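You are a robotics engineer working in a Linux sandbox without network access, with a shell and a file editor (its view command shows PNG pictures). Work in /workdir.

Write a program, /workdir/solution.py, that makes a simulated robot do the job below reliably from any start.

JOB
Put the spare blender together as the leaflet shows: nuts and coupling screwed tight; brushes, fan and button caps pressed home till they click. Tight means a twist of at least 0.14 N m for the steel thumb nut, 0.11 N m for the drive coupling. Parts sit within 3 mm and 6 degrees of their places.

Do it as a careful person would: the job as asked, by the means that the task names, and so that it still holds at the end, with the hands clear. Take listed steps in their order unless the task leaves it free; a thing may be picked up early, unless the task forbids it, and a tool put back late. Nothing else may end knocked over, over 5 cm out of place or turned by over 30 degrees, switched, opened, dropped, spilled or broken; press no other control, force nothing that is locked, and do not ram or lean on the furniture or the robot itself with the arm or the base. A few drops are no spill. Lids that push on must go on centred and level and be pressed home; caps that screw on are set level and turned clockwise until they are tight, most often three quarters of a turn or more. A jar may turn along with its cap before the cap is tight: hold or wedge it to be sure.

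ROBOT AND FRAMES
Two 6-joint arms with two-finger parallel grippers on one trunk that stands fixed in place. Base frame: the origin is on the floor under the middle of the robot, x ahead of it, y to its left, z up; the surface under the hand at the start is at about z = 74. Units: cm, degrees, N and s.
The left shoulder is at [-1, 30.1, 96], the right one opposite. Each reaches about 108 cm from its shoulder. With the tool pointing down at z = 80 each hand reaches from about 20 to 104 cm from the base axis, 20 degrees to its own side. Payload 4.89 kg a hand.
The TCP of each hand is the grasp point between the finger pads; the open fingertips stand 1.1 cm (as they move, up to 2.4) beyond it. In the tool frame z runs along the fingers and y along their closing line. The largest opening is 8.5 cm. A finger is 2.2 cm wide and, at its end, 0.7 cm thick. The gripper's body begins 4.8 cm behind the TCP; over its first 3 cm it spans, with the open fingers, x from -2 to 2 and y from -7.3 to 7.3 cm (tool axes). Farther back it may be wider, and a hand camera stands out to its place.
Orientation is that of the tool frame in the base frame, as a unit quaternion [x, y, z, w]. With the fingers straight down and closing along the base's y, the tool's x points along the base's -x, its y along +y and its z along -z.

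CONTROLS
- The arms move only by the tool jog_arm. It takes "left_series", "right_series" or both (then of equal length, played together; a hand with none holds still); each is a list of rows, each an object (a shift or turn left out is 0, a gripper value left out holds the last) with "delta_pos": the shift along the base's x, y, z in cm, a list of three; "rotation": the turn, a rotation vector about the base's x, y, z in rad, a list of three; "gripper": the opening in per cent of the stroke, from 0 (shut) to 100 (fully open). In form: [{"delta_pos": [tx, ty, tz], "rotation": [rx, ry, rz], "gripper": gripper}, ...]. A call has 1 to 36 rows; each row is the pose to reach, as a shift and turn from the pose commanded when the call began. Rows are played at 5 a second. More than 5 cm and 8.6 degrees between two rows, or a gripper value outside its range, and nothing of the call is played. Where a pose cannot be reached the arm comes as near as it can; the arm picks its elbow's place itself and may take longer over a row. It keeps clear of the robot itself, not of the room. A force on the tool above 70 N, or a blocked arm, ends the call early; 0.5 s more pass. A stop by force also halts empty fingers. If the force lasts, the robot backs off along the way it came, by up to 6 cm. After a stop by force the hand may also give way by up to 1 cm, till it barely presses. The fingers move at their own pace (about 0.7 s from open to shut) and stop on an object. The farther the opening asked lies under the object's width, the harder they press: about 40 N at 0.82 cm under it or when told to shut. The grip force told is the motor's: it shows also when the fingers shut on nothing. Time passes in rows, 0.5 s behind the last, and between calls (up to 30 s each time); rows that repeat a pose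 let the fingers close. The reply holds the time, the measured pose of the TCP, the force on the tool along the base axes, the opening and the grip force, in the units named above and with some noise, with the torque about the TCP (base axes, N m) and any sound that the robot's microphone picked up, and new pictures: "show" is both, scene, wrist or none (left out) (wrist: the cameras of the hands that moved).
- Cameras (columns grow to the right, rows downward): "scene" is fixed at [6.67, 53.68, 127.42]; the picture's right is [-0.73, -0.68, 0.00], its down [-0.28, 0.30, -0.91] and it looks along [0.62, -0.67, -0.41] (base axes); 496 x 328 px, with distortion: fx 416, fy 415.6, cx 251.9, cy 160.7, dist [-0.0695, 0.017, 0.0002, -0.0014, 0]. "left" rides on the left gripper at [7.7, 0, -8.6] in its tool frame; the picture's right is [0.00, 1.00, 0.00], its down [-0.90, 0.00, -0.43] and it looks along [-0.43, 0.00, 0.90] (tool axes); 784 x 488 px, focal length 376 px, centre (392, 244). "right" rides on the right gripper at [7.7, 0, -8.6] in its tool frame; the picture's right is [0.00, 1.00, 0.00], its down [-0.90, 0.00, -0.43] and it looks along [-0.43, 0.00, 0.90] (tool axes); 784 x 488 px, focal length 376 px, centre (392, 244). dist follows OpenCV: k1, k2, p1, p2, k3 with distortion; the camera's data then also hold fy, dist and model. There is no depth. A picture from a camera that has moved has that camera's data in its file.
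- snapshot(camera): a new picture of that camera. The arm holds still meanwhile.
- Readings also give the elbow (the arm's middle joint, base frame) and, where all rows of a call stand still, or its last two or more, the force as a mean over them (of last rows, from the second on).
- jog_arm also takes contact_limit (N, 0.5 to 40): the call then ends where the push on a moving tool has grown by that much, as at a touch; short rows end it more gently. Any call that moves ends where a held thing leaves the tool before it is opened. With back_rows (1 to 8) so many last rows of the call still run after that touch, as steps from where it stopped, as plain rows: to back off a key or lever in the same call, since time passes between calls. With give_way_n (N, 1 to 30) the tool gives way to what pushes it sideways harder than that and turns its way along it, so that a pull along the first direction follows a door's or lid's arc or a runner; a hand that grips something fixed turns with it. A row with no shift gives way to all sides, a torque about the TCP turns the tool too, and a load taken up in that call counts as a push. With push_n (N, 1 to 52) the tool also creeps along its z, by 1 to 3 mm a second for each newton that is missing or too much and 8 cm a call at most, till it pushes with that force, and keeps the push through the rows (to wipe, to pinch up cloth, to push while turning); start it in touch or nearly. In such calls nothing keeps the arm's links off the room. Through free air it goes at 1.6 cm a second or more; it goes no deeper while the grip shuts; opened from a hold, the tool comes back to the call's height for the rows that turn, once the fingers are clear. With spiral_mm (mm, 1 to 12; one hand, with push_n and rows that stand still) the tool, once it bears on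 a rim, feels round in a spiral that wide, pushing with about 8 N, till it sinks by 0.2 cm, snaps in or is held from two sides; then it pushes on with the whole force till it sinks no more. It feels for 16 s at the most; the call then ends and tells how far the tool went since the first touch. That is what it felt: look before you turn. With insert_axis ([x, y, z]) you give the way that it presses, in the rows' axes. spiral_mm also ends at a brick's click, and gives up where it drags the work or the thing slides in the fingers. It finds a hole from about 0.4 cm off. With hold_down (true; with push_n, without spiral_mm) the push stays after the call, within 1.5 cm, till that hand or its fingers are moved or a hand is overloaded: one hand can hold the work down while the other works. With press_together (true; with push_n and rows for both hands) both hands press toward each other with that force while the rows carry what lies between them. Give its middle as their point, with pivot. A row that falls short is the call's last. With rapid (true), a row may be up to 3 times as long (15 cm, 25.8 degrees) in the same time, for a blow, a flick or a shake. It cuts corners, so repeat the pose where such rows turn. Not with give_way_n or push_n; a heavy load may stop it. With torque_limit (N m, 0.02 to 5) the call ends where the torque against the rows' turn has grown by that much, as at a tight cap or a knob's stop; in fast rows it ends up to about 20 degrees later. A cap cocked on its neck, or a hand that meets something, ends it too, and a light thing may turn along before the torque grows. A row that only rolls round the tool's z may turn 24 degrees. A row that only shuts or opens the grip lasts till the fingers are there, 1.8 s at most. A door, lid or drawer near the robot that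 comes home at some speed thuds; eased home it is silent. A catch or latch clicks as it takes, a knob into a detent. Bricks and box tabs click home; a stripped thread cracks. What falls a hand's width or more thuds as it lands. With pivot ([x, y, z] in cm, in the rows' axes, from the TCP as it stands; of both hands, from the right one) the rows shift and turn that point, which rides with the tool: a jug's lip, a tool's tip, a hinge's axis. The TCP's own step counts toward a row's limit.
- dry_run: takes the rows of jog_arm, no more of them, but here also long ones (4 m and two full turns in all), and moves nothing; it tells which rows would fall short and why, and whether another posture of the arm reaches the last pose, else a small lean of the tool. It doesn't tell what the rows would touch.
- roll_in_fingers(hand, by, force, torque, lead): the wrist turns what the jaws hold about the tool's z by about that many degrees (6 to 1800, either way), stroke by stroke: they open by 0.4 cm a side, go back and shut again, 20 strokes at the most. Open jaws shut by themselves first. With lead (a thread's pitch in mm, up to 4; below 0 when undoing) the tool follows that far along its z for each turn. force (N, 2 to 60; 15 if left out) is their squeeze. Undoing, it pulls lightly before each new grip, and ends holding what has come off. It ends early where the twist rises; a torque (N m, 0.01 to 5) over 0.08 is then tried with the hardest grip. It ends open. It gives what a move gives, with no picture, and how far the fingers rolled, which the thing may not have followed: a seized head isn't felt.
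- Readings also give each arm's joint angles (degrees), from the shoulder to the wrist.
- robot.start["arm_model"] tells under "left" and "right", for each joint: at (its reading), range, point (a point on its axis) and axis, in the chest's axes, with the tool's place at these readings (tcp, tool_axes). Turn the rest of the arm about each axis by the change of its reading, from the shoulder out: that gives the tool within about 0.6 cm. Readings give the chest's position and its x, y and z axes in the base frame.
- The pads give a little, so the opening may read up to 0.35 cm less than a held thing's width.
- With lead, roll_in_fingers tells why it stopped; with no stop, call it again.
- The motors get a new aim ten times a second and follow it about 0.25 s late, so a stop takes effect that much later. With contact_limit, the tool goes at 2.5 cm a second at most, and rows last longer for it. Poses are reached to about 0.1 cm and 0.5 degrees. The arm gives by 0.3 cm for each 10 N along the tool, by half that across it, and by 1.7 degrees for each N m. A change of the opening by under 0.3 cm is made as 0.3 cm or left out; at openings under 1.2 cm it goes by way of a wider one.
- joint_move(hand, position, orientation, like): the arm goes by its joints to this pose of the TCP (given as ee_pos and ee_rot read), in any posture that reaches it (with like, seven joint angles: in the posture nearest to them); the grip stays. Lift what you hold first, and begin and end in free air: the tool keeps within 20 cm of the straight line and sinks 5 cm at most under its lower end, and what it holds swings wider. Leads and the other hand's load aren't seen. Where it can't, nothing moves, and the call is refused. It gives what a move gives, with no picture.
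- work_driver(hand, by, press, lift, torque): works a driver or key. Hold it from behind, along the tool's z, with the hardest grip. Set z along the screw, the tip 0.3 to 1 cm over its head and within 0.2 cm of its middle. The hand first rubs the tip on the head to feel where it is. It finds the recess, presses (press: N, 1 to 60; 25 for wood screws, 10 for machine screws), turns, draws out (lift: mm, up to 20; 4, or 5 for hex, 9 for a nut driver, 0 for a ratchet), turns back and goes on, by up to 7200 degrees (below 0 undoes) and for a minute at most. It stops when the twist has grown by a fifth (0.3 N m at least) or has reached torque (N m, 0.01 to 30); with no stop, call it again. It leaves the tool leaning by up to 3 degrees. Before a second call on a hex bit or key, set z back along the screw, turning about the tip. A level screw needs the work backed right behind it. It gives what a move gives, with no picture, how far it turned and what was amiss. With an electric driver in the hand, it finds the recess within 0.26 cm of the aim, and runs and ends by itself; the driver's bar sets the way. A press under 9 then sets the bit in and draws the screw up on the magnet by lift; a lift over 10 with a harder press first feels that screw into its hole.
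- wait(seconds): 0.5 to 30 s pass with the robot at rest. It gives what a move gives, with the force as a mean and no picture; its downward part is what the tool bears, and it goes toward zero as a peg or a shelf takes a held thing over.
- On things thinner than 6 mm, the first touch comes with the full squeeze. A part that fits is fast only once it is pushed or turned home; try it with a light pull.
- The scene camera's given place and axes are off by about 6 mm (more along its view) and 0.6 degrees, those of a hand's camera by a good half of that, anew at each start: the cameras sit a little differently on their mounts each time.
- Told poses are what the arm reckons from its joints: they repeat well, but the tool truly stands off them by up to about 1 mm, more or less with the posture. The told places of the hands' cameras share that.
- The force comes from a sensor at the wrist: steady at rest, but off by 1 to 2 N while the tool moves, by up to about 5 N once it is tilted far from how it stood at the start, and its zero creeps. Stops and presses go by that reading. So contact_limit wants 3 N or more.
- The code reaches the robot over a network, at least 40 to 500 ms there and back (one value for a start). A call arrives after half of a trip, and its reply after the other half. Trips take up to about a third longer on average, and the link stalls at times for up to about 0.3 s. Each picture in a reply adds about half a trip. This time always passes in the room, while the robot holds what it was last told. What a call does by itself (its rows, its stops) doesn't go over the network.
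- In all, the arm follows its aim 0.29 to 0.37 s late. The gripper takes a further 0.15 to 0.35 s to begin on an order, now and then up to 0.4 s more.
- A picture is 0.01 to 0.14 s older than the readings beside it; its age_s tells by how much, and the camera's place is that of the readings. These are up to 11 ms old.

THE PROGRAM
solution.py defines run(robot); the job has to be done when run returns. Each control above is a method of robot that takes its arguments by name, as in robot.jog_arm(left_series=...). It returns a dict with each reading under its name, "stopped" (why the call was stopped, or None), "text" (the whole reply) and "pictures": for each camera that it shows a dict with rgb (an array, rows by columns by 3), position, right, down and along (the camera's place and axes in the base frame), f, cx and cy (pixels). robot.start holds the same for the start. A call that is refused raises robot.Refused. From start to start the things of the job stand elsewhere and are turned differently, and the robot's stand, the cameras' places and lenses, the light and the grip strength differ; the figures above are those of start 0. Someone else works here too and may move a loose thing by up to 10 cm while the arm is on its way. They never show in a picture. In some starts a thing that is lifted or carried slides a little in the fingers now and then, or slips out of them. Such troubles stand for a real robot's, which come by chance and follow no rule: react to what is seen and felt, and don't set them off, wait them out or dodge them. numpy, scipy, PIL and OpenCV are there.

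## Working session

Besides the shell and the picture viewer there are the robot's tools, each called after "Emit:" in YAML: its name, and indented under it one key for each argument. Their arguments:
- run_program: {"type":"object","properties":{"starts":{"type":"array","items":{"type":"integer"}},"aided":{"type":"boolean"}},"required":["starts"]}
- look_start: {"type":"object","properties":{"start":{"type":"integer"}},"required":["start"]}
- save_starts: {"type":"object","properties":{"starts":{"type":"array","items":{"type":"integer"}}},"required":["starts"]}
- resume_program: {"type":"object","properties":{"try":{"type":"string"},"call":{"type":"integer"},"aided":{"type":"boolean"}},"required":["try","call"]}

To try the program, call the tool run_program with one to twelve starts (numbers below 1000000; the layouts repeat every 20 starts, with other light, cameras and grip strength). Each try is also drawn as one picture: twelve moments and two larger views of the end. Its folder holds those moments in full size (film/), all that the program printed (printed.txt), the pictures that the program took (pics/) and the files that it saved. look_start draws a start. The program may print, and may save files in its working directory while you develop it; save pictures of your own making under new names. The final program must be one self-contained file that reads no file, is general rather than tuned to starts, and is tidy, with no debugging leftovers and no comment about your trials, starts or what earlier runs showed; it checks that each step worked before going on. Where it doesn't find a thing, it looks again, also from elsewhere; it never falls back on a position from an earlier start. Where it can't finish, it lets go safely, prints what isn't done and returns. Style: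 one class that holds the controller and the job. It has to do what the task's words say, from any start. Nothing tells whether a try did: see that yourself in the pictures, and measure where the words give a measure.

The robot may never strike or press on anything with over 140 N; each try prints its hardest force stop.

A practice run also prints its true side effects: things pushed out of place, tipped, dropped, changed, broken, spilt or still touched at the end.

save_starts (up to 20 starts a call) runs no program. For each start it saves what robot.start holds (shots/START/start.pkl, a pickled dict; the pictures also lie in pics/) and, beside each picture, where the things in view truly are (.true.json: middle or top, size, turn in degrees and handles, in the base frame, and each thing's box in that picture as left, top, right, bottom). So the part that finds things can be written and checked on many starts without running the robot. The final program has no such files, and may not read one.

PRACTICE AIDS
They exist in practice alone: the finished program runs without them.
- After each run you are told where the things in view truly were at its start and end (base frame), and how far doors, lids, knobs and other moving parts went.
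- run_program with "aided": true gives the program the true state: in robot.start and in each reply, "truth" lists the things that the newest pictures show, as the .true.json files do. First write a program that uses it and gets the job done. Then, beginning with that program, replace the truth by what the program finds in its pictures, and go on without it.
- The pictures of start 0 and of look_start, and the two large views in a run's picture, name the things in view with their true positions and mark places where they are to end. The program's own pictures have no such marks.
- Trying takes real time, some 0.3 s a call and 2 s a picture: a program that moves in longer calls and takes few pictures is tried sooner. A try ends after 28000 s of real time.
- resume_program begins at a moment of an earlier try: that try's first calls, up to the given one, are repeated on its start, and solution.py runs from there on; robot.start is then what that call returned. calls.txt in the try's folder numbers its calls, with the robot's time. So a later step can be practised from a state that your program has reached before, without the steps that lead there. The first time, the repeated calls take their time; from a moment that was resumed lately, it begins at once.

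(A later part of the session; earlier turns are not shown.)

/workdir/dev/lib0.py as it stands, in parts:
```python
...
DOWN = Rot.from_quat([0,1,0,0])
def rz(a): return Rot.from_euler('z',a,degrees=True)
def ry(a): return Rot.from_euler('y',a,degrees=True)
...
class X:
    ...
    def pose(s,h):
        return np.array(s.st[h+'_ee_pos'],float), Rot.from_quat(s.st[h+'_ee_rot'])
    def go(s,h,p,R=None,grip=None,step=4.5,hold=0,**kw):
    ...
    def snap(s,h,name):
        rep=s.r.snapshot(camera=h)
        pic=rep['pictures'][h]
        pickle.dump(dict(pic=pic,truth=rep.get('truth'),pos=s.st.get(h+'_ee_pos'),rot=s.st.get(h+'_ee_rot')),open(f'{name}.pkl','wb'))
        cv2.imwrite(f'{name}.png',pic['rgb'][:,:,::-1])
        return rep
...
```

View /workdir/view/a.png

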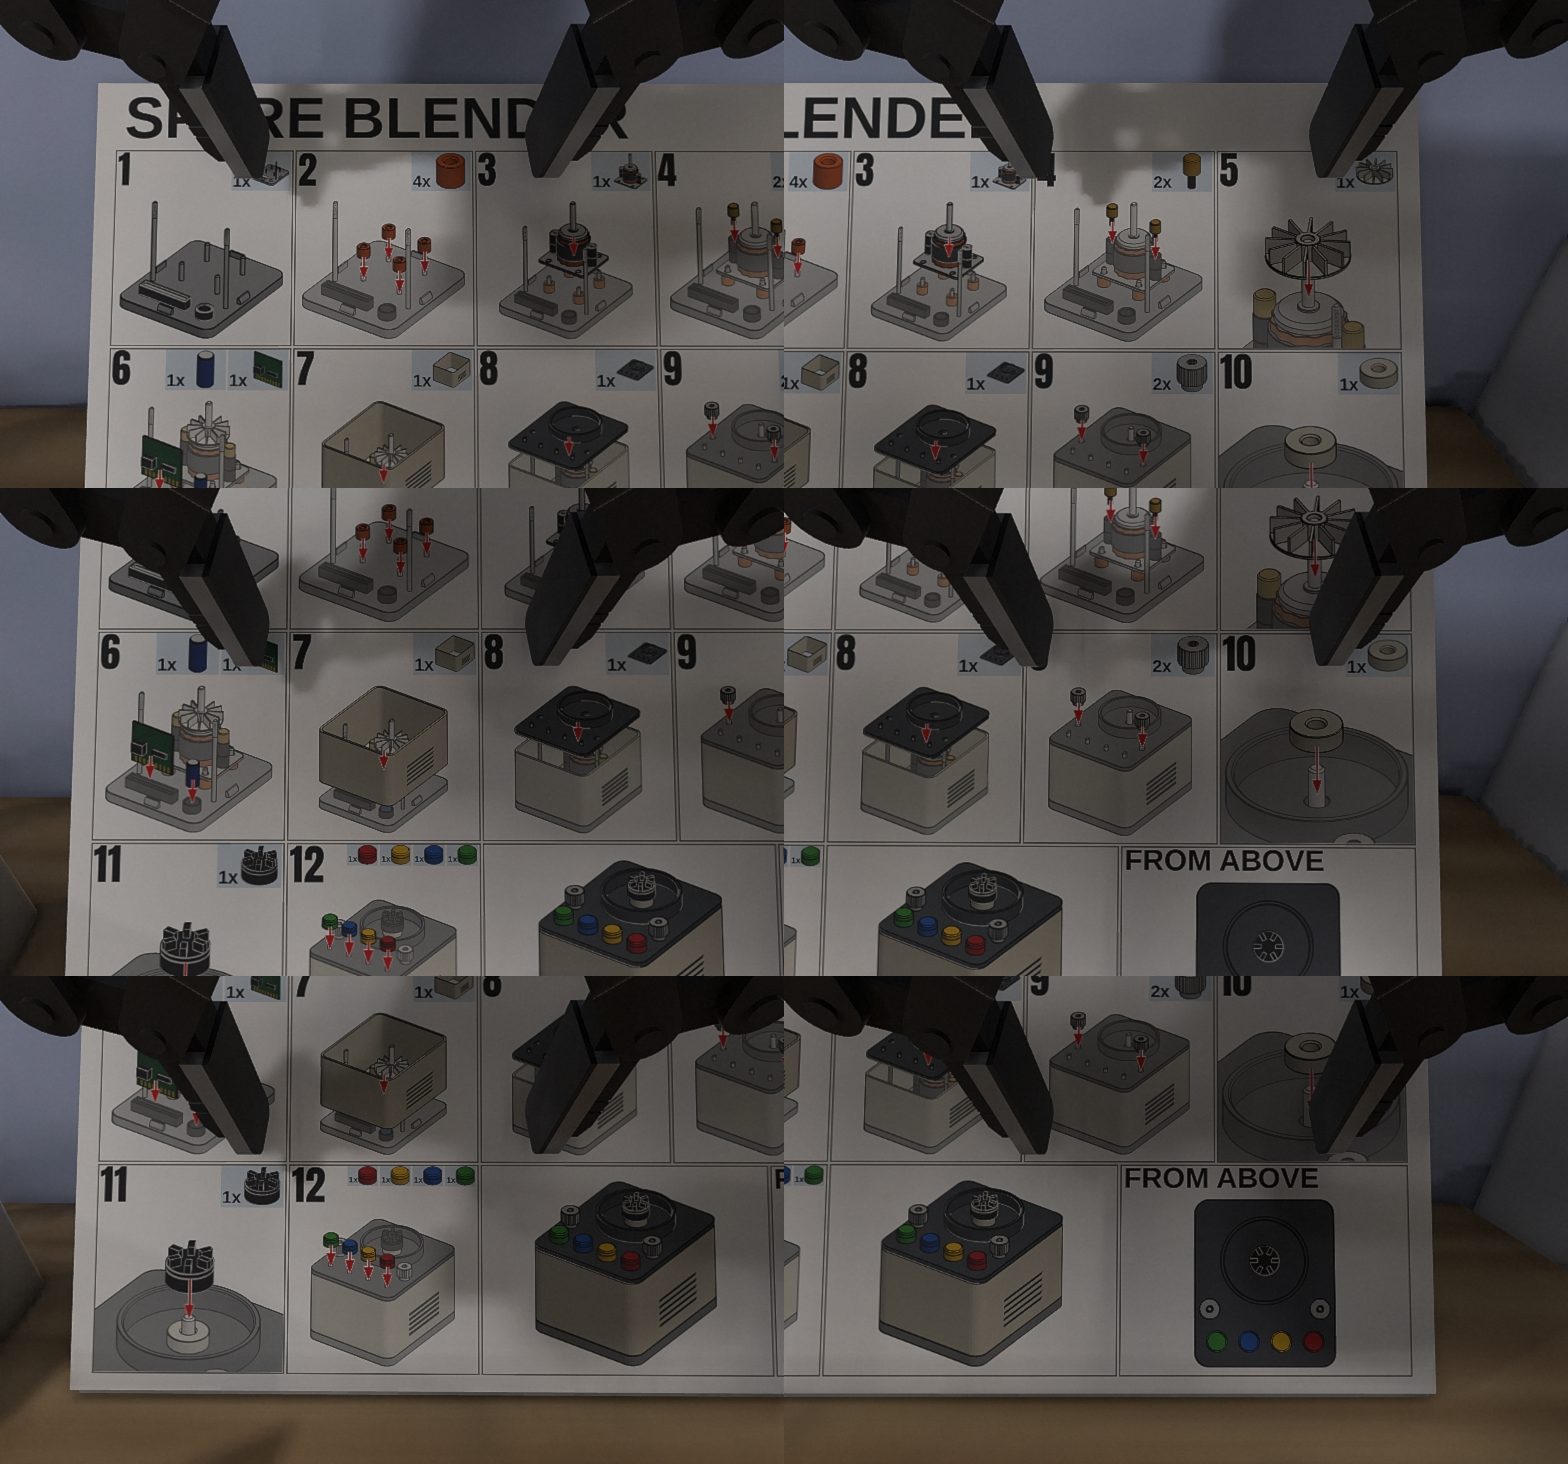

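View /workdir/view/b.png

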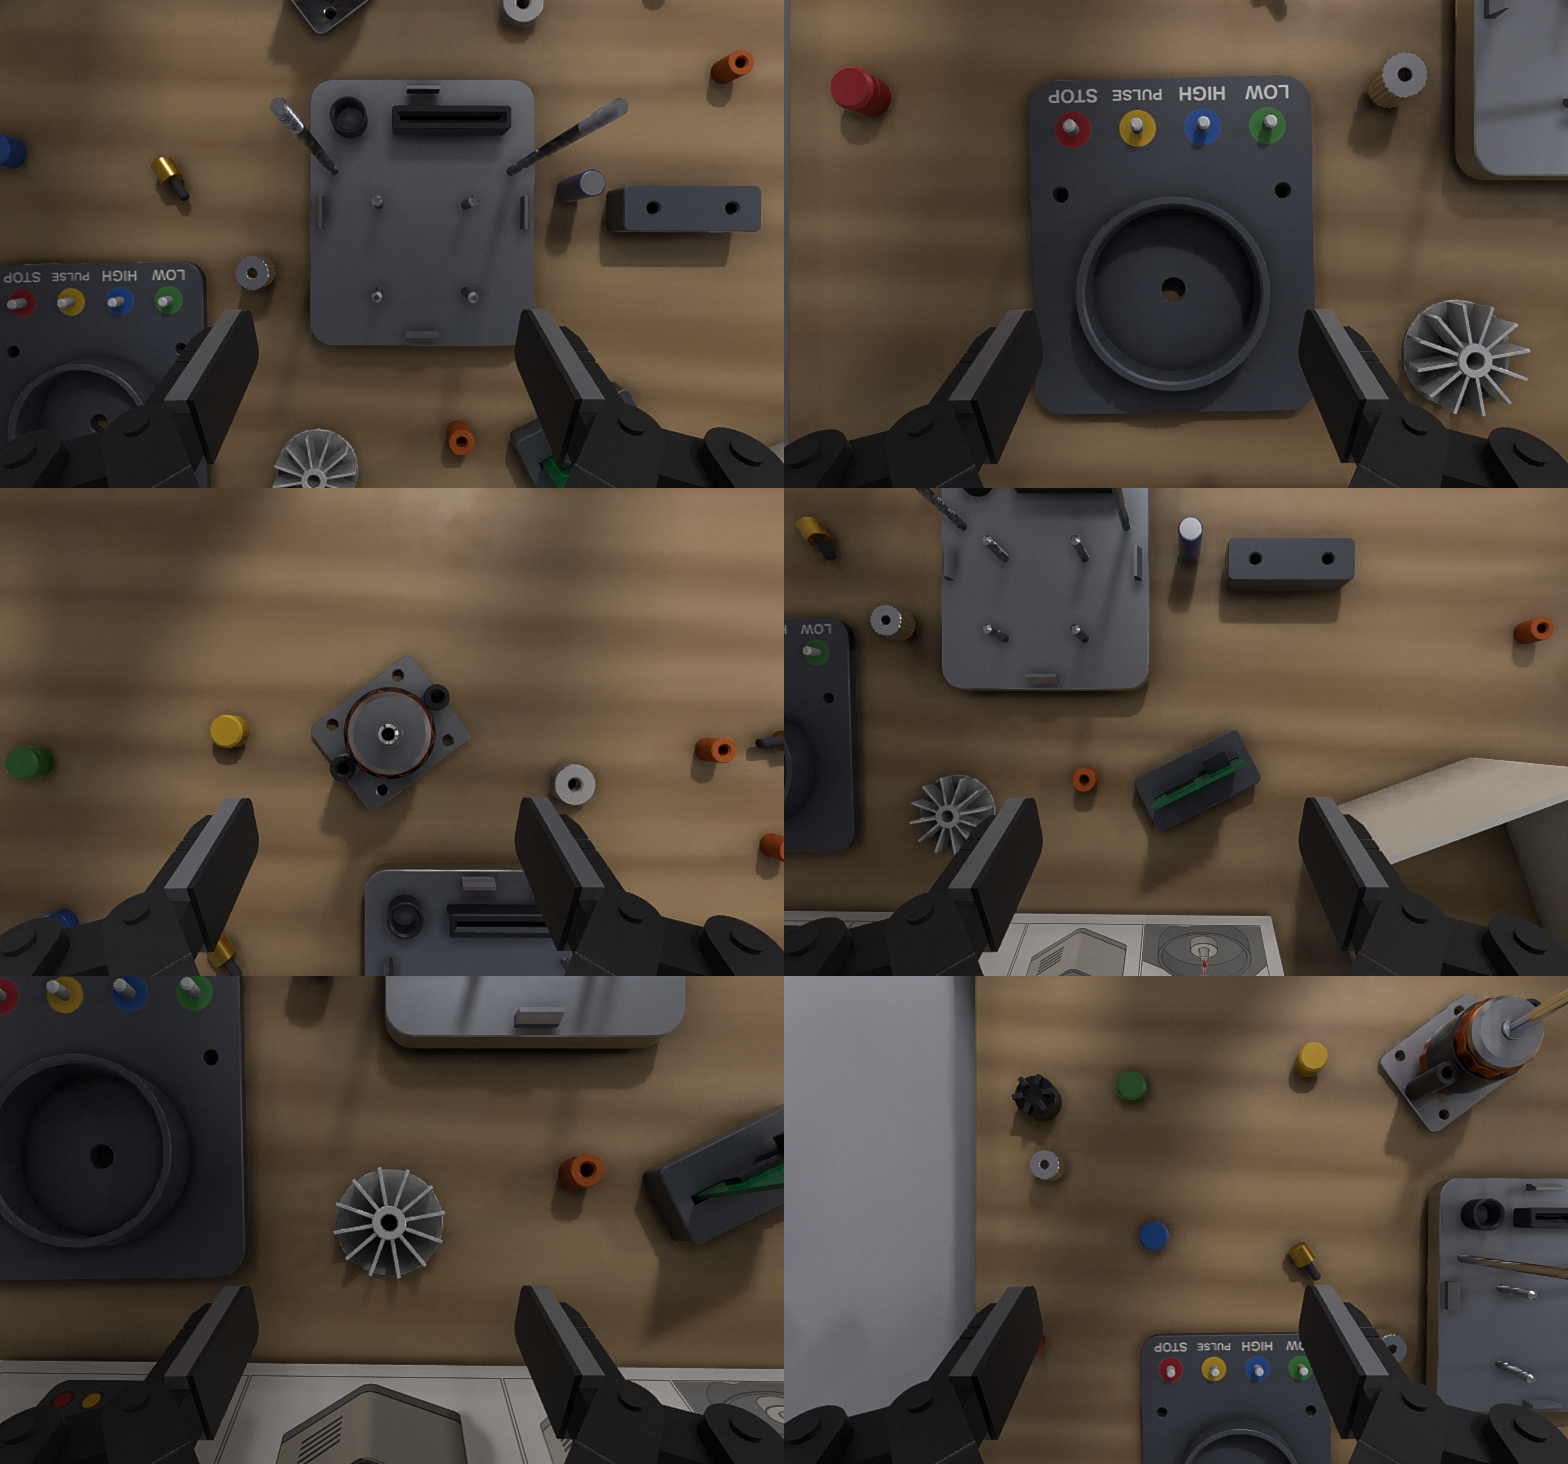

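```bash
cd /workdir
cat > dev/ortho.py <<'E'
import pickle, numpy as np, cv2, json
def proj(p,P):
    d=P-p['position']; x=d@p['right']; y=d@p['down']; z=d@p['along']
    z=np.where(z>1e-3,z,1e-3); x=x/z;y=y/z
    if 'dist' in p:
        k1,k2,p1,p2,k3=p['dist']; r=x*x+y*y; g=1+k1*r+k2*r*r
        x,y=x*g+2*p1*x*y+p2*(r+2*x*x), y*g+p1*(r+2*y*y)+2*p2*x*y
    return x*p['f']+p['cx'], y*p.get('fy',p['f'])+p['cy']
S=4
xs=np.arange(115,20,-1/S); ys=np.arange(45,-80,-1/S)
P=np.stack([*np.meshgrid(xs,ys,indexing='ij'),np.full((len(xs),len(ys)),74.)],-1)
ims=[]
for s in range(20):
    d=pickle.load(open(f'shots/{s}/start.pkl','rb'))
    out=None
    for c in ('scene','left','right'):
        p=d['pictures'][c]; u,v=proj(p,P)
        im=cv2.remap(p['rgb'],u.astype('f4'),v.astype('f4'),1)
        if out is None: out=im
        else:
            ok=(u>0)&(u<783)&(v>0)&((v<290)|((v<440)&(abs(u-392)<125)))
            out[ok]=im[ok]
    for y in range(-70,41,10):
        cv2.line(out,(int((45-y)*S),0),(int((45-y)*S),380),(0,255,255) if y==-60 else (90,90,90),1)
    for x in range(30,111,10):
        cv2.line(out,(0,int((115-x)*S)),(500,int((115-x)*S)),(0,255,255) if x==70 else (90,90,90),1)
    cv2.putText(out,str(s),(5,20),0,0.7,(255,255,0),2)
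    ims.append(out)
m=np.vstack([np.hstack(ims[i*4:i*4+4]) for i in range(5)])
cv2.imwrite('view/a.png',m[:,:,::-1])
E
python3 dev/ortho.py
```

```text
(no output)
```

View /workdir/view/a.png

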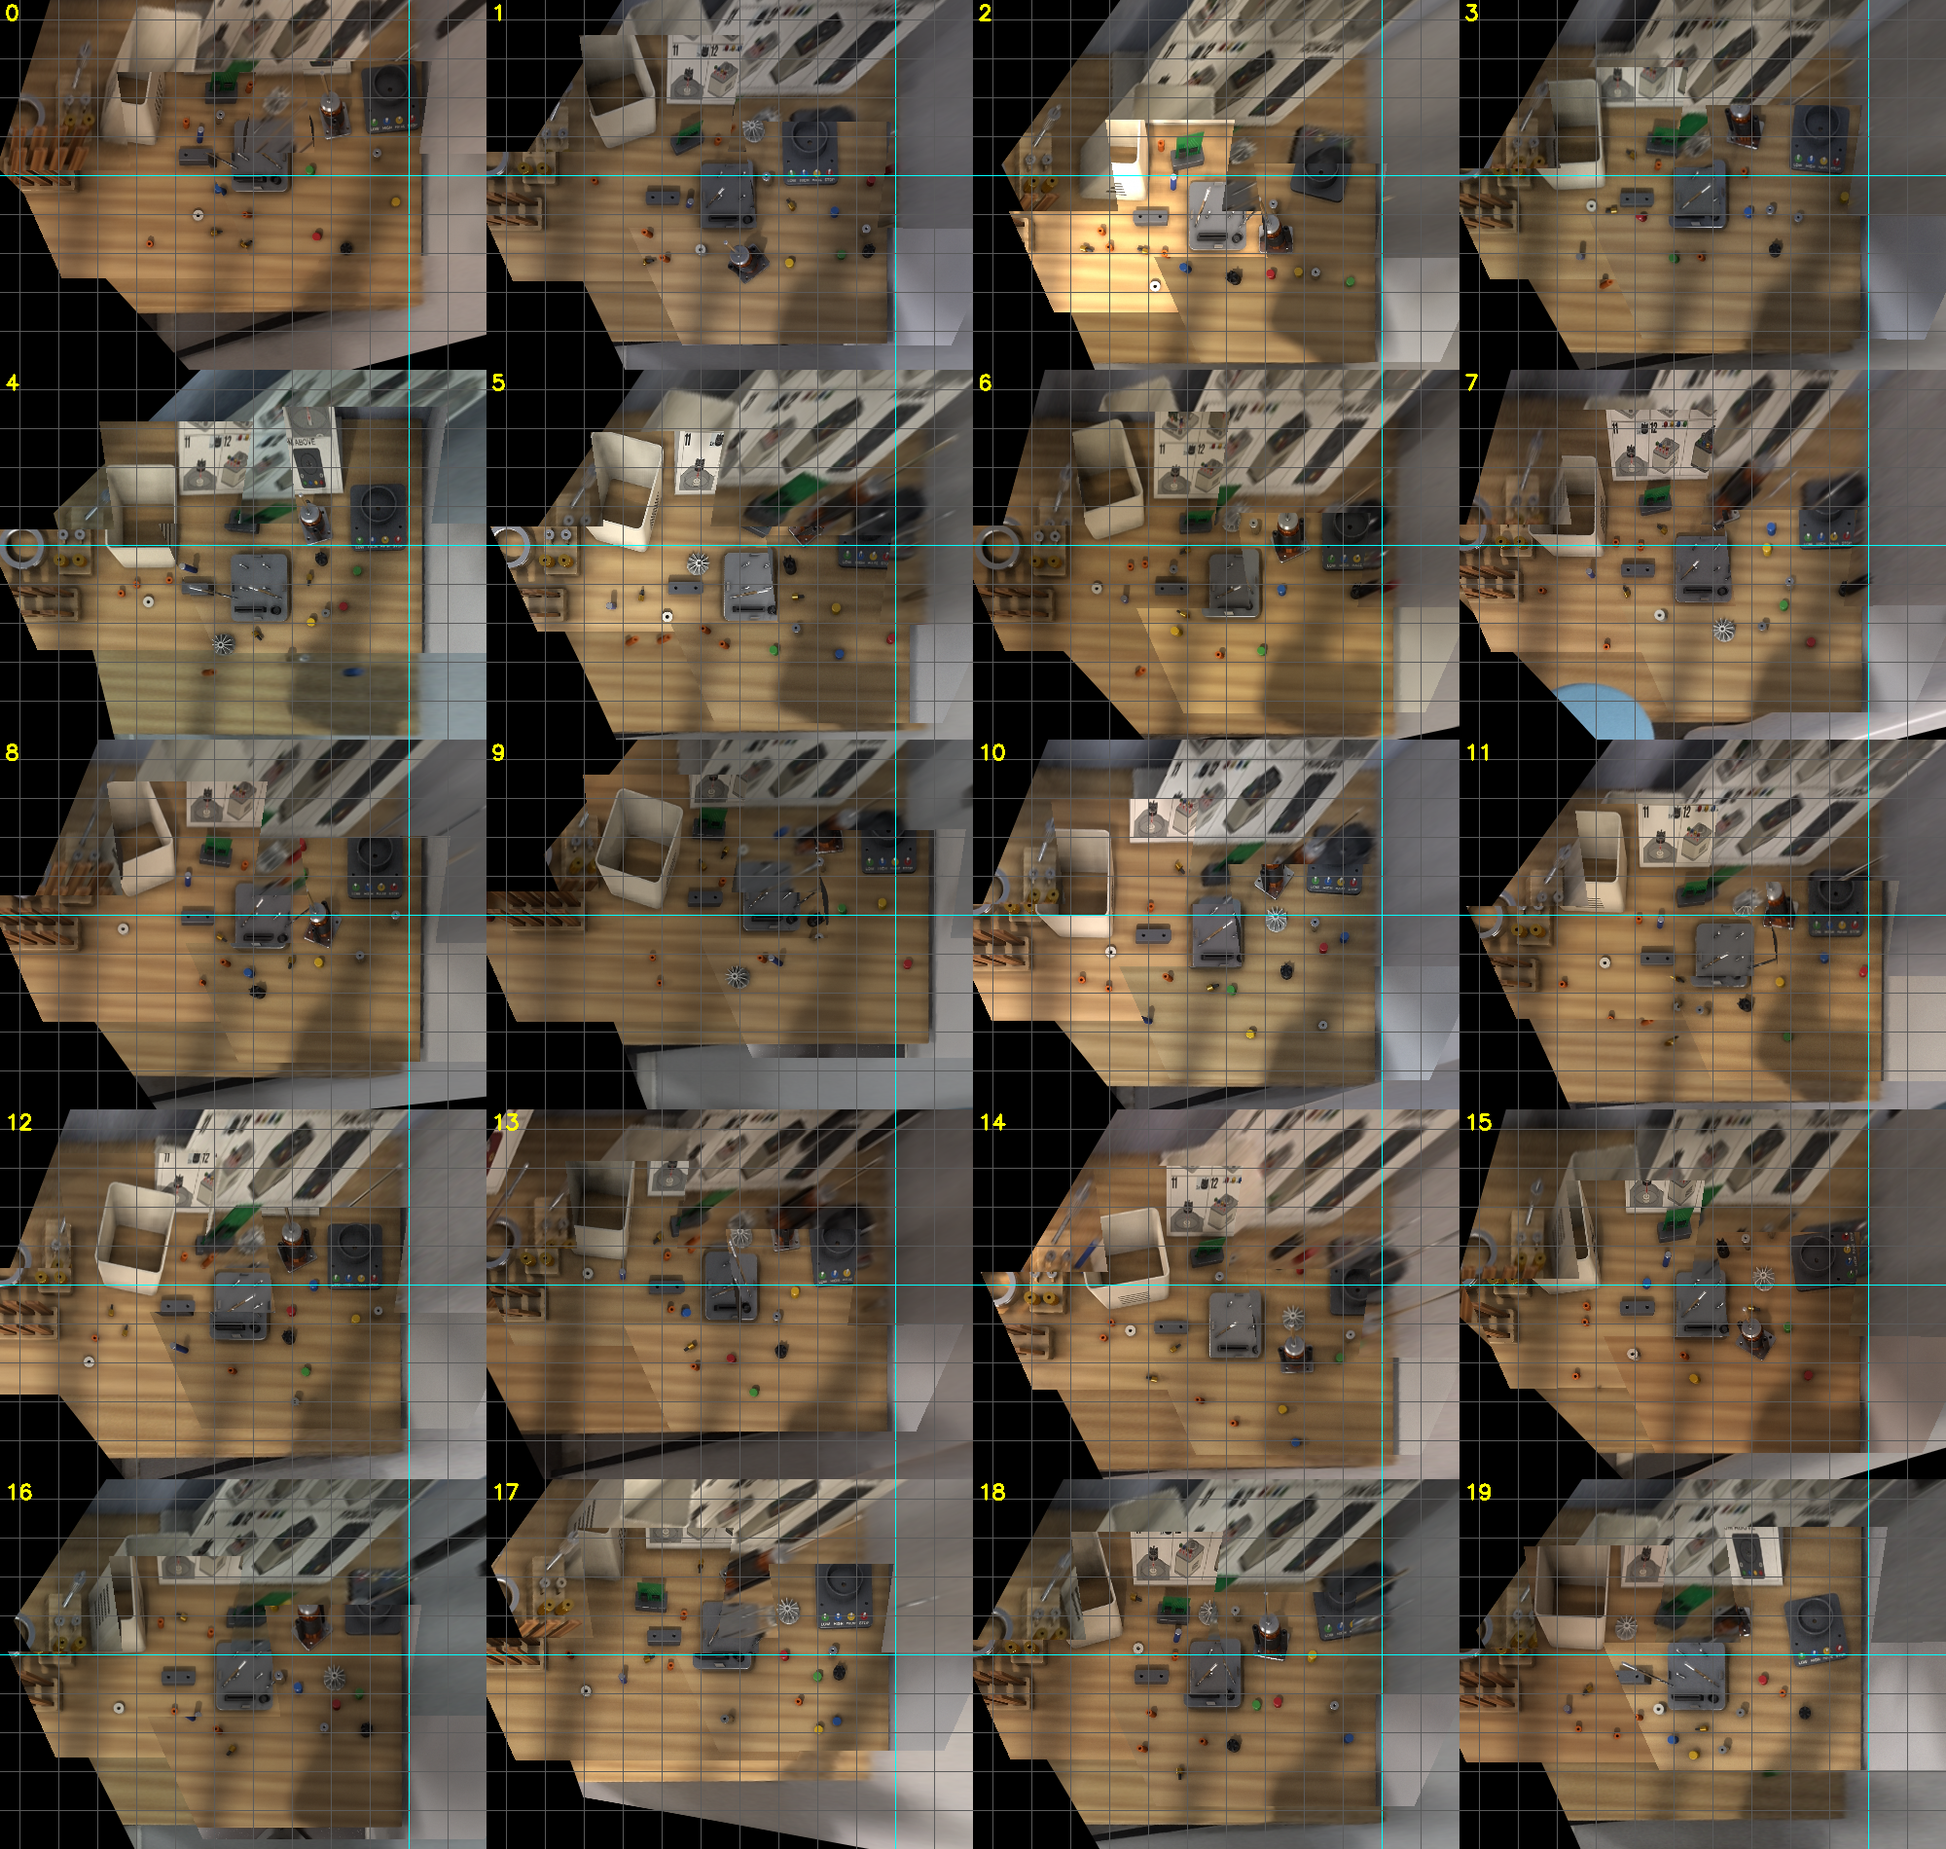

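```bash
cd /workdir; cat > dev/kin.py <<'E'
import numpy as np
def ik(hand,p,R):
    m=np.array([1,1 if hand=='right' else -1,1.])
    t=R[:,2]*m; xt=R[:,0]*m
    W=np.array(p)*m-[6,-42,96]-24.2*t
    r=np.hypot(W[0],W[1])
    if r<14: return None
    q1=np.arctan2(W[1],W[0])-np.arcsin(13.4/r)
    u=np.array([np.cos(q1),np.sin(q1),0]); n=np.array([-u[1],u[0],0]); z=np.array([0,0,1.])
    de=np.arcsin(-t@n); a=np.arctan2(-t@u,-t[2])
    w=u*np.cos(a)-z*np.sin(a)
    w1=W-10*w; U,Z=w1@u,w1[2]; L=np.hypot(U,Z)
    c=(L*L-42.5**2-39.2**2)/(2*42.5*39.2)
    if abs(c)>1: return None
    q4=np.arccos(c); q2=np.arctan2(U,Z)-np.arctan2(39.2*np.sin(q4),42.5+39.2*c)
    q7=np.arctan2(-xt@np.cross(t,w),-xt@w)
    return np.degrees([q1,q2,0,q4,q2+q4-a,de+np.pi/2,q7]), (w1-12.7*n+[6,-42,96])*m
if __name__=='__main__':
    import pickle
    from scipy.spatial.transform import Rotation as Rot
    for s in (0,1,5):
        d=pickle.load(open(f'shots/{s}/start.pkl','rb'))
        for h in('left','right'):
            print(ik(h,d[h+'_ee_pos'],Rot.from_quat(d[h+'_ee_rot']).as_matrix()),d[h+'_joint angles'])
    print(ik('right',[73.55, -24.93, 107.28],Rot.from_quat([0.001, 0.925, 0.0, 0.38]).as_matrix()),[4.1, 14.4, 0.0, 105.7, 164.7, 92.7, 2.9])
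    print(ik('right',[62.01, -42.78, 91.09],Rot.from_quat([-0.003, 0.976, -0.001, -0.216]).as_matrix()))
    for s in range(20):
        d=pickle.load(open(f'shots/{s}/start.pkl','rb'))
        print(s,ik('right',d['right_ee_pos'],Rot.from_quat(d['right_ee_rot']).as_matrix())[1].round(1), [ (int(np.median(d['pictures'][c]['rgb'][:250,250:,0])),int(np.median(d['pictures'][c]['rgb'][:250,250:,1])),int(np.median(d['pictures'][c]['rgb'][:250,250:,2]))) for c in('left','right')])
E
python3 dev/kin.py; python3 -c "
import cv2,numpy as np
L=[(2,'left'),(9,'left'),(9,'right'),(15,'right'),(4,'right'),(16,'right')]
ims=[cv2.imread(f'shots/{s}/pics/000_{c}.png') for s,c in L]
cv2.imwrite('view/b.png',np.vstack([np.hstack(ims[0:2]),np.hstack(ims[2:4]),np.hstack(ims[4:6])]))
"
```

```text
(array([ 30.40509907,  24.42210184,   0.        ,  78.35178763,
       102.77388947,  90.        ,  30.40509907]), array([ 53.77291732,  13.15445683, 126.03      ])) [30.4, 24.4, 0.0, 78.4, 102.8, 90.0, 30.4]
(array([-21.14026085,  10.5975546 ,   0.        , 100.24137143,
       110.83892602,  90.        , -21.02566933]), array([ 47.7127125 , -57.37877141, 123.83      ])) [-21.1, 10.6, 0.0, 100.2, 110.8, 90.0, -21.1]
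(array([28.16314139, 20.45588198,  0.        , 73.56692129, 94.02280328,
       90.        , 28.16314139]), array([ 53.23812062,  15.91624946, 133.07      ])) [28.2, 20.5, 0.0, 73.6, 94.0, 90.0, 28.2]
(array([-20.98034653, -25.94482848,   0.        , 123.79533148,
        97.83404764,  89.63800487, -21.09499004]), array([ 25.14750742, -48.5928019 , 128.86238801])) [-21.0, -26.0, 0.0, 123.8, 97.8, 89.6, -21.1]
(array([ 25.55034014,  25.60070342,   0.        ,  78.51127547,
       104.11197889,  90.        ,  25.55034014]), array([ 56.56549319,  17.05106437, 124.77      ])) [25.6, 25.6, 0.0, 78.5, 104.1, 90.0, 25.6]
(array([-27.81358734, -29.04960108,   0.        , 134.45630324,
       105.35333553,  89.89859385, -27.69904304]), array([ 21.49947766, -49.38521137, 122.73926583])) [-27.8, -29.0, 0.0, 134.4, 105.3, 90.0, -27.7]
(array([  4.13476744,  14.46509028,   0.        , 105.67305828,
       164.72799115,  92.94887573,   3.04931135]), array([ 50.35057703, -38.09203274, 117.47095357])) [4.1, 14.4, 0.0, 105.7, 164.7, 92.7, 2.9]
(array([-12.28068345,  28.21436292,   0.        ,  86.33450713,
        90.13103586,  95.33186677, -11.47845725]), array([ 60.62259572, -53.17396955, 117.16396693]))
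0 [ 47.7 -57.4 123.8] [(145, 107, 71), (126, 94, 62)]
1 [ 25.1 -48.6 128.9] [(120, 96, 69), (118, 96, 72)]
2 [ 19.3 -49.6 124.5] [(253, 201, 131), (135, 106, 71)]
3 [ 28.  -47.6 130.7] [(133, 108, 74), (114, 94, 69)]
4 [ 41.5 -56.5 133.1] [(136, 111, 75), (118, 98, 74)]
5 [ 21.5 -49.4 122.7] [(169, 138, 98), (113, 92, 65)]
6 [ 25.5 -48.4 124.8] [(112, 84, 53), (142, 111, 69)]
7 [ 25.9 -48.3 125. ] [(149, 114, 79), (137, 110, 78)]
8 [ 29.9 -56.5 129.4] [(149, 113, 76), (119, 96, 65)]
9 [ 30.5 -61.5 129.6] [(114, 89, 61), (110, 89, 63)]
10 [ 27.  -47.9 127.5] [(187, 145, 100), (141, 118, 85)]
11 [ 24.2 -54.6 124.7] [(140, 106, 71), (114, 88, 59)]
12 [ 32.5 -49.8 128.5] [(161, 124, 84), (115, 90, 61)]
13 [ 33.1 -44.9 125.3] [(112, 89, 62), (141, 109, 74)]
14 [ 24.2 -48.8 122.4] [(151, 117, 79), (131, 100, 66)]
15 [ 26.1 -48.2 128.5] [(145, 110, 73), (124, 88, 55)]
16 [ 20.8 -49.4 130.7] [(140, 111, 75), (94, 78, 58)]
17 [ 43.9 -52.7 122.5] [(158, 124, 83), (144, 115, 80)]
18 [ 31.7 -45.8 127.2] [(143, 107, 71), (131, 102, 70)]
19 [ 40.1 -52.8 132.4] [(136, 98, 64), (144, 115, 84)]
```

View /workdir/view/b.png

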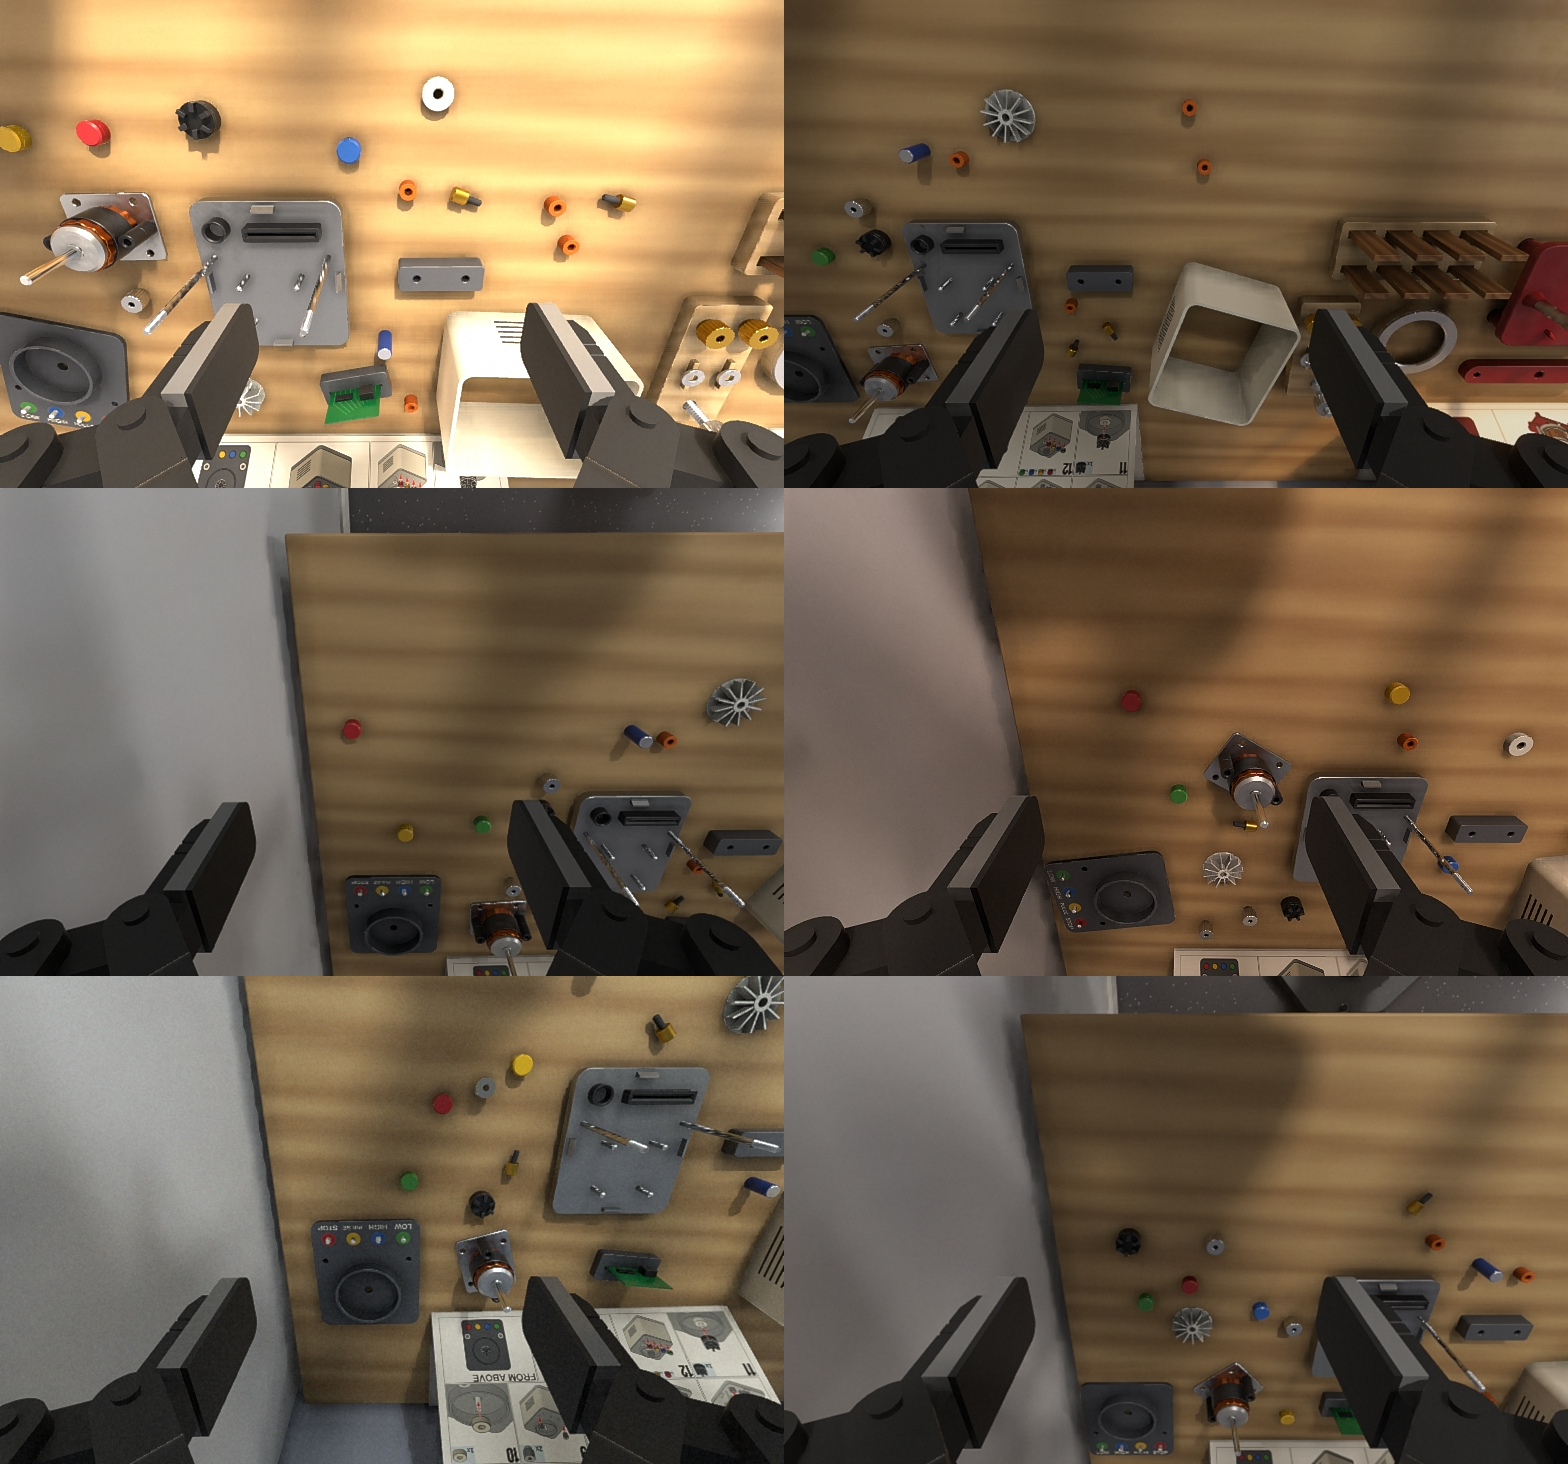

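```bash
cd /workdir; cat dev/lib0.py > solution.py; sed -n '1,/^if __name__/p' dev/kin.py | grep -v '^if __name__' >> solution.py; cat >> solution.py <<'E'
def ok(h,p,R,wall=-59):
    r=ik(h,p,R.as_matrix())
    if r is None: return False
    q,w1=r
    return q[3]>15 and abs(q[6])<170 and w1[1]>wall+7.5
def run(robot):
    x=X(robot)
    x.go('left',[50,35,110],DOWN)
    x.go('right',[55,-30,105],DOWN)
    B=np.array([60,-18,75.])
    k=0
    def view(h,name,p,R,via=True):
        if not ok(h,p,R): print('skip',name); return
        p0,R0=x.pose(h)
        if via and p0[2]<95: x.go(h,[p0[0],p0[1],96])
        if via and p[2]<95: x.go(h,[p[0],p[1],96],R)
        x.go(h,p,R,hold=3)
        print(name,np.round(x.pose(h)[0]-p,2),np.degrees((x.pose(h)[1]*R.inv()).as_rotvec()).round(2))
        x.snap(h,name)
    for h in('right','left'):
        for yaw in (-130,-65,0,65,130):
            view(h,f'{h}_b{k}',B+[0,0,17],rz(yaw)*DOWN,False); k+=1
        for yaw,tilt,d in ((90,20,17),(0,25,17),(-90,20,17),(0,-20,17),(0,0,28)):
            R=rz(yaw)*ry(-tilt)*DOWN
            view(h,f'{h}_b{k}',B-R.apply([0,0,d+1]),R,False); k+=1
        if h=='right':
            for name,c,hh in (('motor',[54,-32,74],11),('coup',[44,-22,74],2),('seal',[42,-2,74],2),('brush',[51,2,74],2),('board',[73,-10,74],6),('fan',[76,-24,74],12),('deck',[73,-44,74],3)):
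                for j,(yaw,tilt) in enumerate(((0,0),(-90,0),(-60,30),(10,30))):
                    R=rz(yaw)*ry(-tilt)*DOWN
                    p=np.array(c)+[0,0,hh+3.]+R.apply([3,0,0])*[1,1,0]*-1
                    if name in('board','fan') and tilt: p[2]=max(p[2],91)
                    if name in('deck',) and tilt: p[2]=max(p[2],86)
                    if name in('coup','seal','brush') and tilt: p[2]+=1
                    if name=='board': p[2]=max(p[2],89)
                    view(h,f'{name}{j}',p,R)
            x.go(h,[55,-30,105]); x.go(h,[40,-38,105],DOWN)
    for j,(yaw,tilt,p) in enumerate(((0,0,[72,9,92]),(-90,0,[71,8,92]),(-30,40,[60,9,90]),(-90,30,[71,20,92]))):
        view('left',f'hous{j}',np.array(p),rz(yaw)*ry(-tilt)*DOWN)
E
```

```text
(no output)
```

Emit:
run_program:
  starts: [2]

```text
start 2: the program ran to its end; ended at 235 s after 154 calls; force stops 0; side effects: none; picture: runs/005_start2/film.png
truly, at the start (base frame, cm): rubber mount middle [51.6, 9.9, 74.7], turned -118.0 degrees; rubber mount middle [50.0, -3.9, 74.7], turned 8.0 degrees; rubber mount middle [55.6, 12.0, 74.7], turned 82.0 degrees; rubber mount middle [77.1, -3.1, 74.7], turned -4.0 degrees; blender motor middle [53.8, -32.2, 79.1], turned 91.0 degrees; circuit board middle [73.4, -9.8, 77.0], turned -78.0 degrees; capacitor middle [67.2, -6.2, 75.6], turned 162.0 degrees; blender housing middle [71.2, 8.6, 78.6], turned 178.0 degrees; blender deck middle [73.3, -44.3, 75.1], turned 75.0 degrees; shaft seal middle [41.8, -1.5, 74.4], turned 65.0 degrees; carbon brush middle [50.8, 1.6, 74.7], turned 69.0 degrees; carbon brush middle [51.1, 15.6, 74.7], turned -107.0 degrees; cooling fan middle [76.0, -23.8, 74.7], turned -8.0 degrees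; steel thumb nut middle [61.6, -31.9, 75.0], turned -147.0 degrees; steel thumb nut middle [44.7, -42.5, 75.0], turned -94.0 degrees; drive coupling middle [43.7, -21.5, 75.0], turned -64.0 degrees
truly, at the end (base frame, cm): rubber mount middle [51.6, 9.9, 74.7], turned -118.0 degrees; rubber mount middle [50.0, -3.9, 74.7], turned 8.0 degrees; rubber mount middle [55.6, 12.0, 74.7], turned 82.0 degrees; blender motor middle [53.8, -32.2, 79.1], turned 91.0 degrees; circuit board middle [73.4, -9.8, 77.0], turned -78.0 degrees; capacitor middle [67.2, -6.2, 75.6], turned 162.0 degrees; blender housing middle [71.2, 8.6, 78.6], turned 178.0 degrees; blender deck middle [73.3, -44.3, 75.1], turned 75.0 degrees; shaft seal middle [41.8, -1.5, 74.4], turned 65.0 degrees; carbon brush middle [50.8, 1.6, 74.7], turned 69.0 degrees; carbon brush middle [51.1, 15.6, 74.7], turned -107.0 degrees; cooling fan middle [76.0, -23.8, 74.7], turned -8.0 degrees; steel thumb nut middle [61.6, -31.9, 75.0], turned -147.0 degrees; steel thumb nut middle [44.7, -42.5, 75.0], turned -94.0 degrees; drive coupling middle [43.7, -21.5, 75.0], turned -64.0 degrees; green button cap middle [42.9, -51.2, 74.6], turned -55.0 degrees
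right_b0 [0.01 0.12 0.08] [-0.05  0.1   0.16]
right_b1 [ 0.04  0.03 -0.06] [ 0.1  -0.06 -0.25]
right_b2 [-0.02 -0.06  0.08] [0.23 0.23 0.  ]
right_b3 [ 0.03  0.   -0.07] [ 0.03 -0.25  0.09]
right_b4 [-0.03 -0.02 -0.01] [ 0.15  0.06 -0.16]
right_b5 [ 0.    0.09 -0.01] [-0.29 -0.2   0.21]
right_b6 [ 0.04 -0.02  0.07] [ 0.25 -0.07 -0.06]
right_b7 [-0.11 -0.04 -0.08] [ 0.05 -0.07  0.09]
right_b8 [ 0.1  0.  -0. ] [-0.25 -0.42 -0.07]
right_b9 [-0.03  0.    0.02] [0.11 0.34 0.23]
motor0 [ 0.05  0.01 -0.02] [ 0.11 -0.46  0.34]
motor1 [-0.06  0.02  0.04] [-0.    0.16 -0.  ]
motor2 [ 0.03  0.01 -0.06] [-0.07 -0.12 -0.28]
motor3 [-0.02  0.01 -0.07] [ 0.01 -0.14  0.21]
coup0 [-0.01 -0.03  0.  ] [0.11 0.34 0.  ]
coup1 [-0.09 -0.05  0.02] [ 0.08 -0.08 -0.  ]
coup2 [-0.07 -0.01 -0.04] [ 0.1  -0.15  0.07]
coup3 [-0.05  0.02  0.01] [-0.01 -0.14 -0.15]
seal0 [0.04 0.03 0.05] [0.11 0.   0.  ]
seal1 [-0.05  0.02  0.  ] [ 0.24 -0.08 -0.08]
seal2 [-0.02 -0.1   0.  ] [ 0.11  0.19 -0.27]
seal3 [-0.05 -0.03 -0.03] [ 0.04  0.45 -0.12]
brush0 [-0.01 -0.03  0.05] [0.34 0.   0.34]
brush1 [ 0.04  0.08 -0.02] [-0.    0.32 -0.32]
brush2 [-0.03 -0.03  0.  ] [ 0.03 -0.27  0.03]
brush3 [ 0.07 -0.   -0.01] [ 0.11 -0.24 -0.12]
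board0 [-0.08  0.1   0.  ] [-0.23 -0.11  0.  ]
board1 [ 0.   -0.02  0.02] [ 0.08 -0.08 -0.  ]
board2 [ 0.03  0.01 -0.04] [-0.02 -0.17  0.43]
board3 [-0.01  0.02  0.02] [ 0.03  0.01 -0.38]
fan0 [-0.02  0.01  0.01] [-0.11  0.11  0.23]
fan1 [ 0.03 -0.04 -0.06] [ 0.08 -0.08  0.16]
fan2 [ 0.01 -0.04  0.  ] [0.06 0.   0.03]
fan3 [ 0.01 -0.03 -0.01] [ 0.09 -0.02 -0.12]
skip deck0
skip deck1
deck2 [-0.03  0.01  0.  ] [-0.23  0.01  0.04]
skip deck3
left_b10 [ 0.01 -0.01  0.02] [0.1  0.05 0.31]
left_b11 [-0.01 -0.02  0.01] [-0.1   0.06 -0.41]
left_b12 [ 0.02 -0.01  0.02] [-0.11  0.    0.  ]
left_b13 [ 0.01  0.02 -0.03] [0.07 0.32 0.09]
left_b14 [-0.01  0.03  0.  ] [-0.  -0.   0.2]
skip left_b15
left_b16 [ 0.01 -0.08  0.05] [ 0.   -0.18  0.  ]
left_b17 [ 0.02  0.09 -0.03] [ 0.21 -0.12 -0.23]
skip left_b18
left_b19 [-0.05 -0.01 -0.03] [-0.23  0.    0.11]
hous0 [ 0.   -0.01 -0.05] [0.   0.23 0.  ]
hous1 [-0.01 -0.01 -0.02] [-0.16 -0.   -0.  ]
hous2 [ 0.11 -0.08 -0.04] [0.19 0.11 0.07]
hous3 [-0.06  0.02  0.03] [-0.25 -0.26 -0.02]
```

```bash
cd /workdir; cat > dev/mont.py <<'E'
import sys,cv2,numpy as np
# usage: mont.py out cols scale [crop x0,y0,x1,y1|-] files...
out,cols,sc,crop=sys.argv[1],int(sys.argv[2]),float(sys.argv[3]),sys.argv[4]
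ims=[]
for f in sys.argv[5:]:
    im=cv2.imread(f)
    if crop!='-':
        x0,y0,x1,y1=map(int,crop.split(',')); im=im[y0:y1,x0:x1]
    im=cv2.resize(im,None,fx=sc,fy=sc,interpolation=cv2.INTER_CUBIC if sc>1 else cv2.INTER_AREA)
    cv2.putText(im,f.split('/')[-1][:-4],(3,14),0,0.5,(0,255,255),1)
    ims.append(im)
h=max(i.shape[0] for i in ims); w=max(i.shape[1] for i in ims)
ims=[np.pad(i,((0,h-i.shape[0]),(0,w-i.shape[1]),(0,0))) for i in ims]
while len(ims)%cols: ims.append(np.zeros_like(ims[0]))
cv2.imwrite(out,np.vstack([np.hstack(ims[i:i+cols]) for i in range(0,len(ims),cols)]))
E
R=runs/005_start2; python3 dev/mont.py view/a.png 2 1 - $R/right_b{0,1,2,3,5,6}.png;  python3 dev/mont.py view/b.png 2 1 - $R/motor{0,1,2,3}.png $R/hous{2,3}.png
```

```text
(no output)
```

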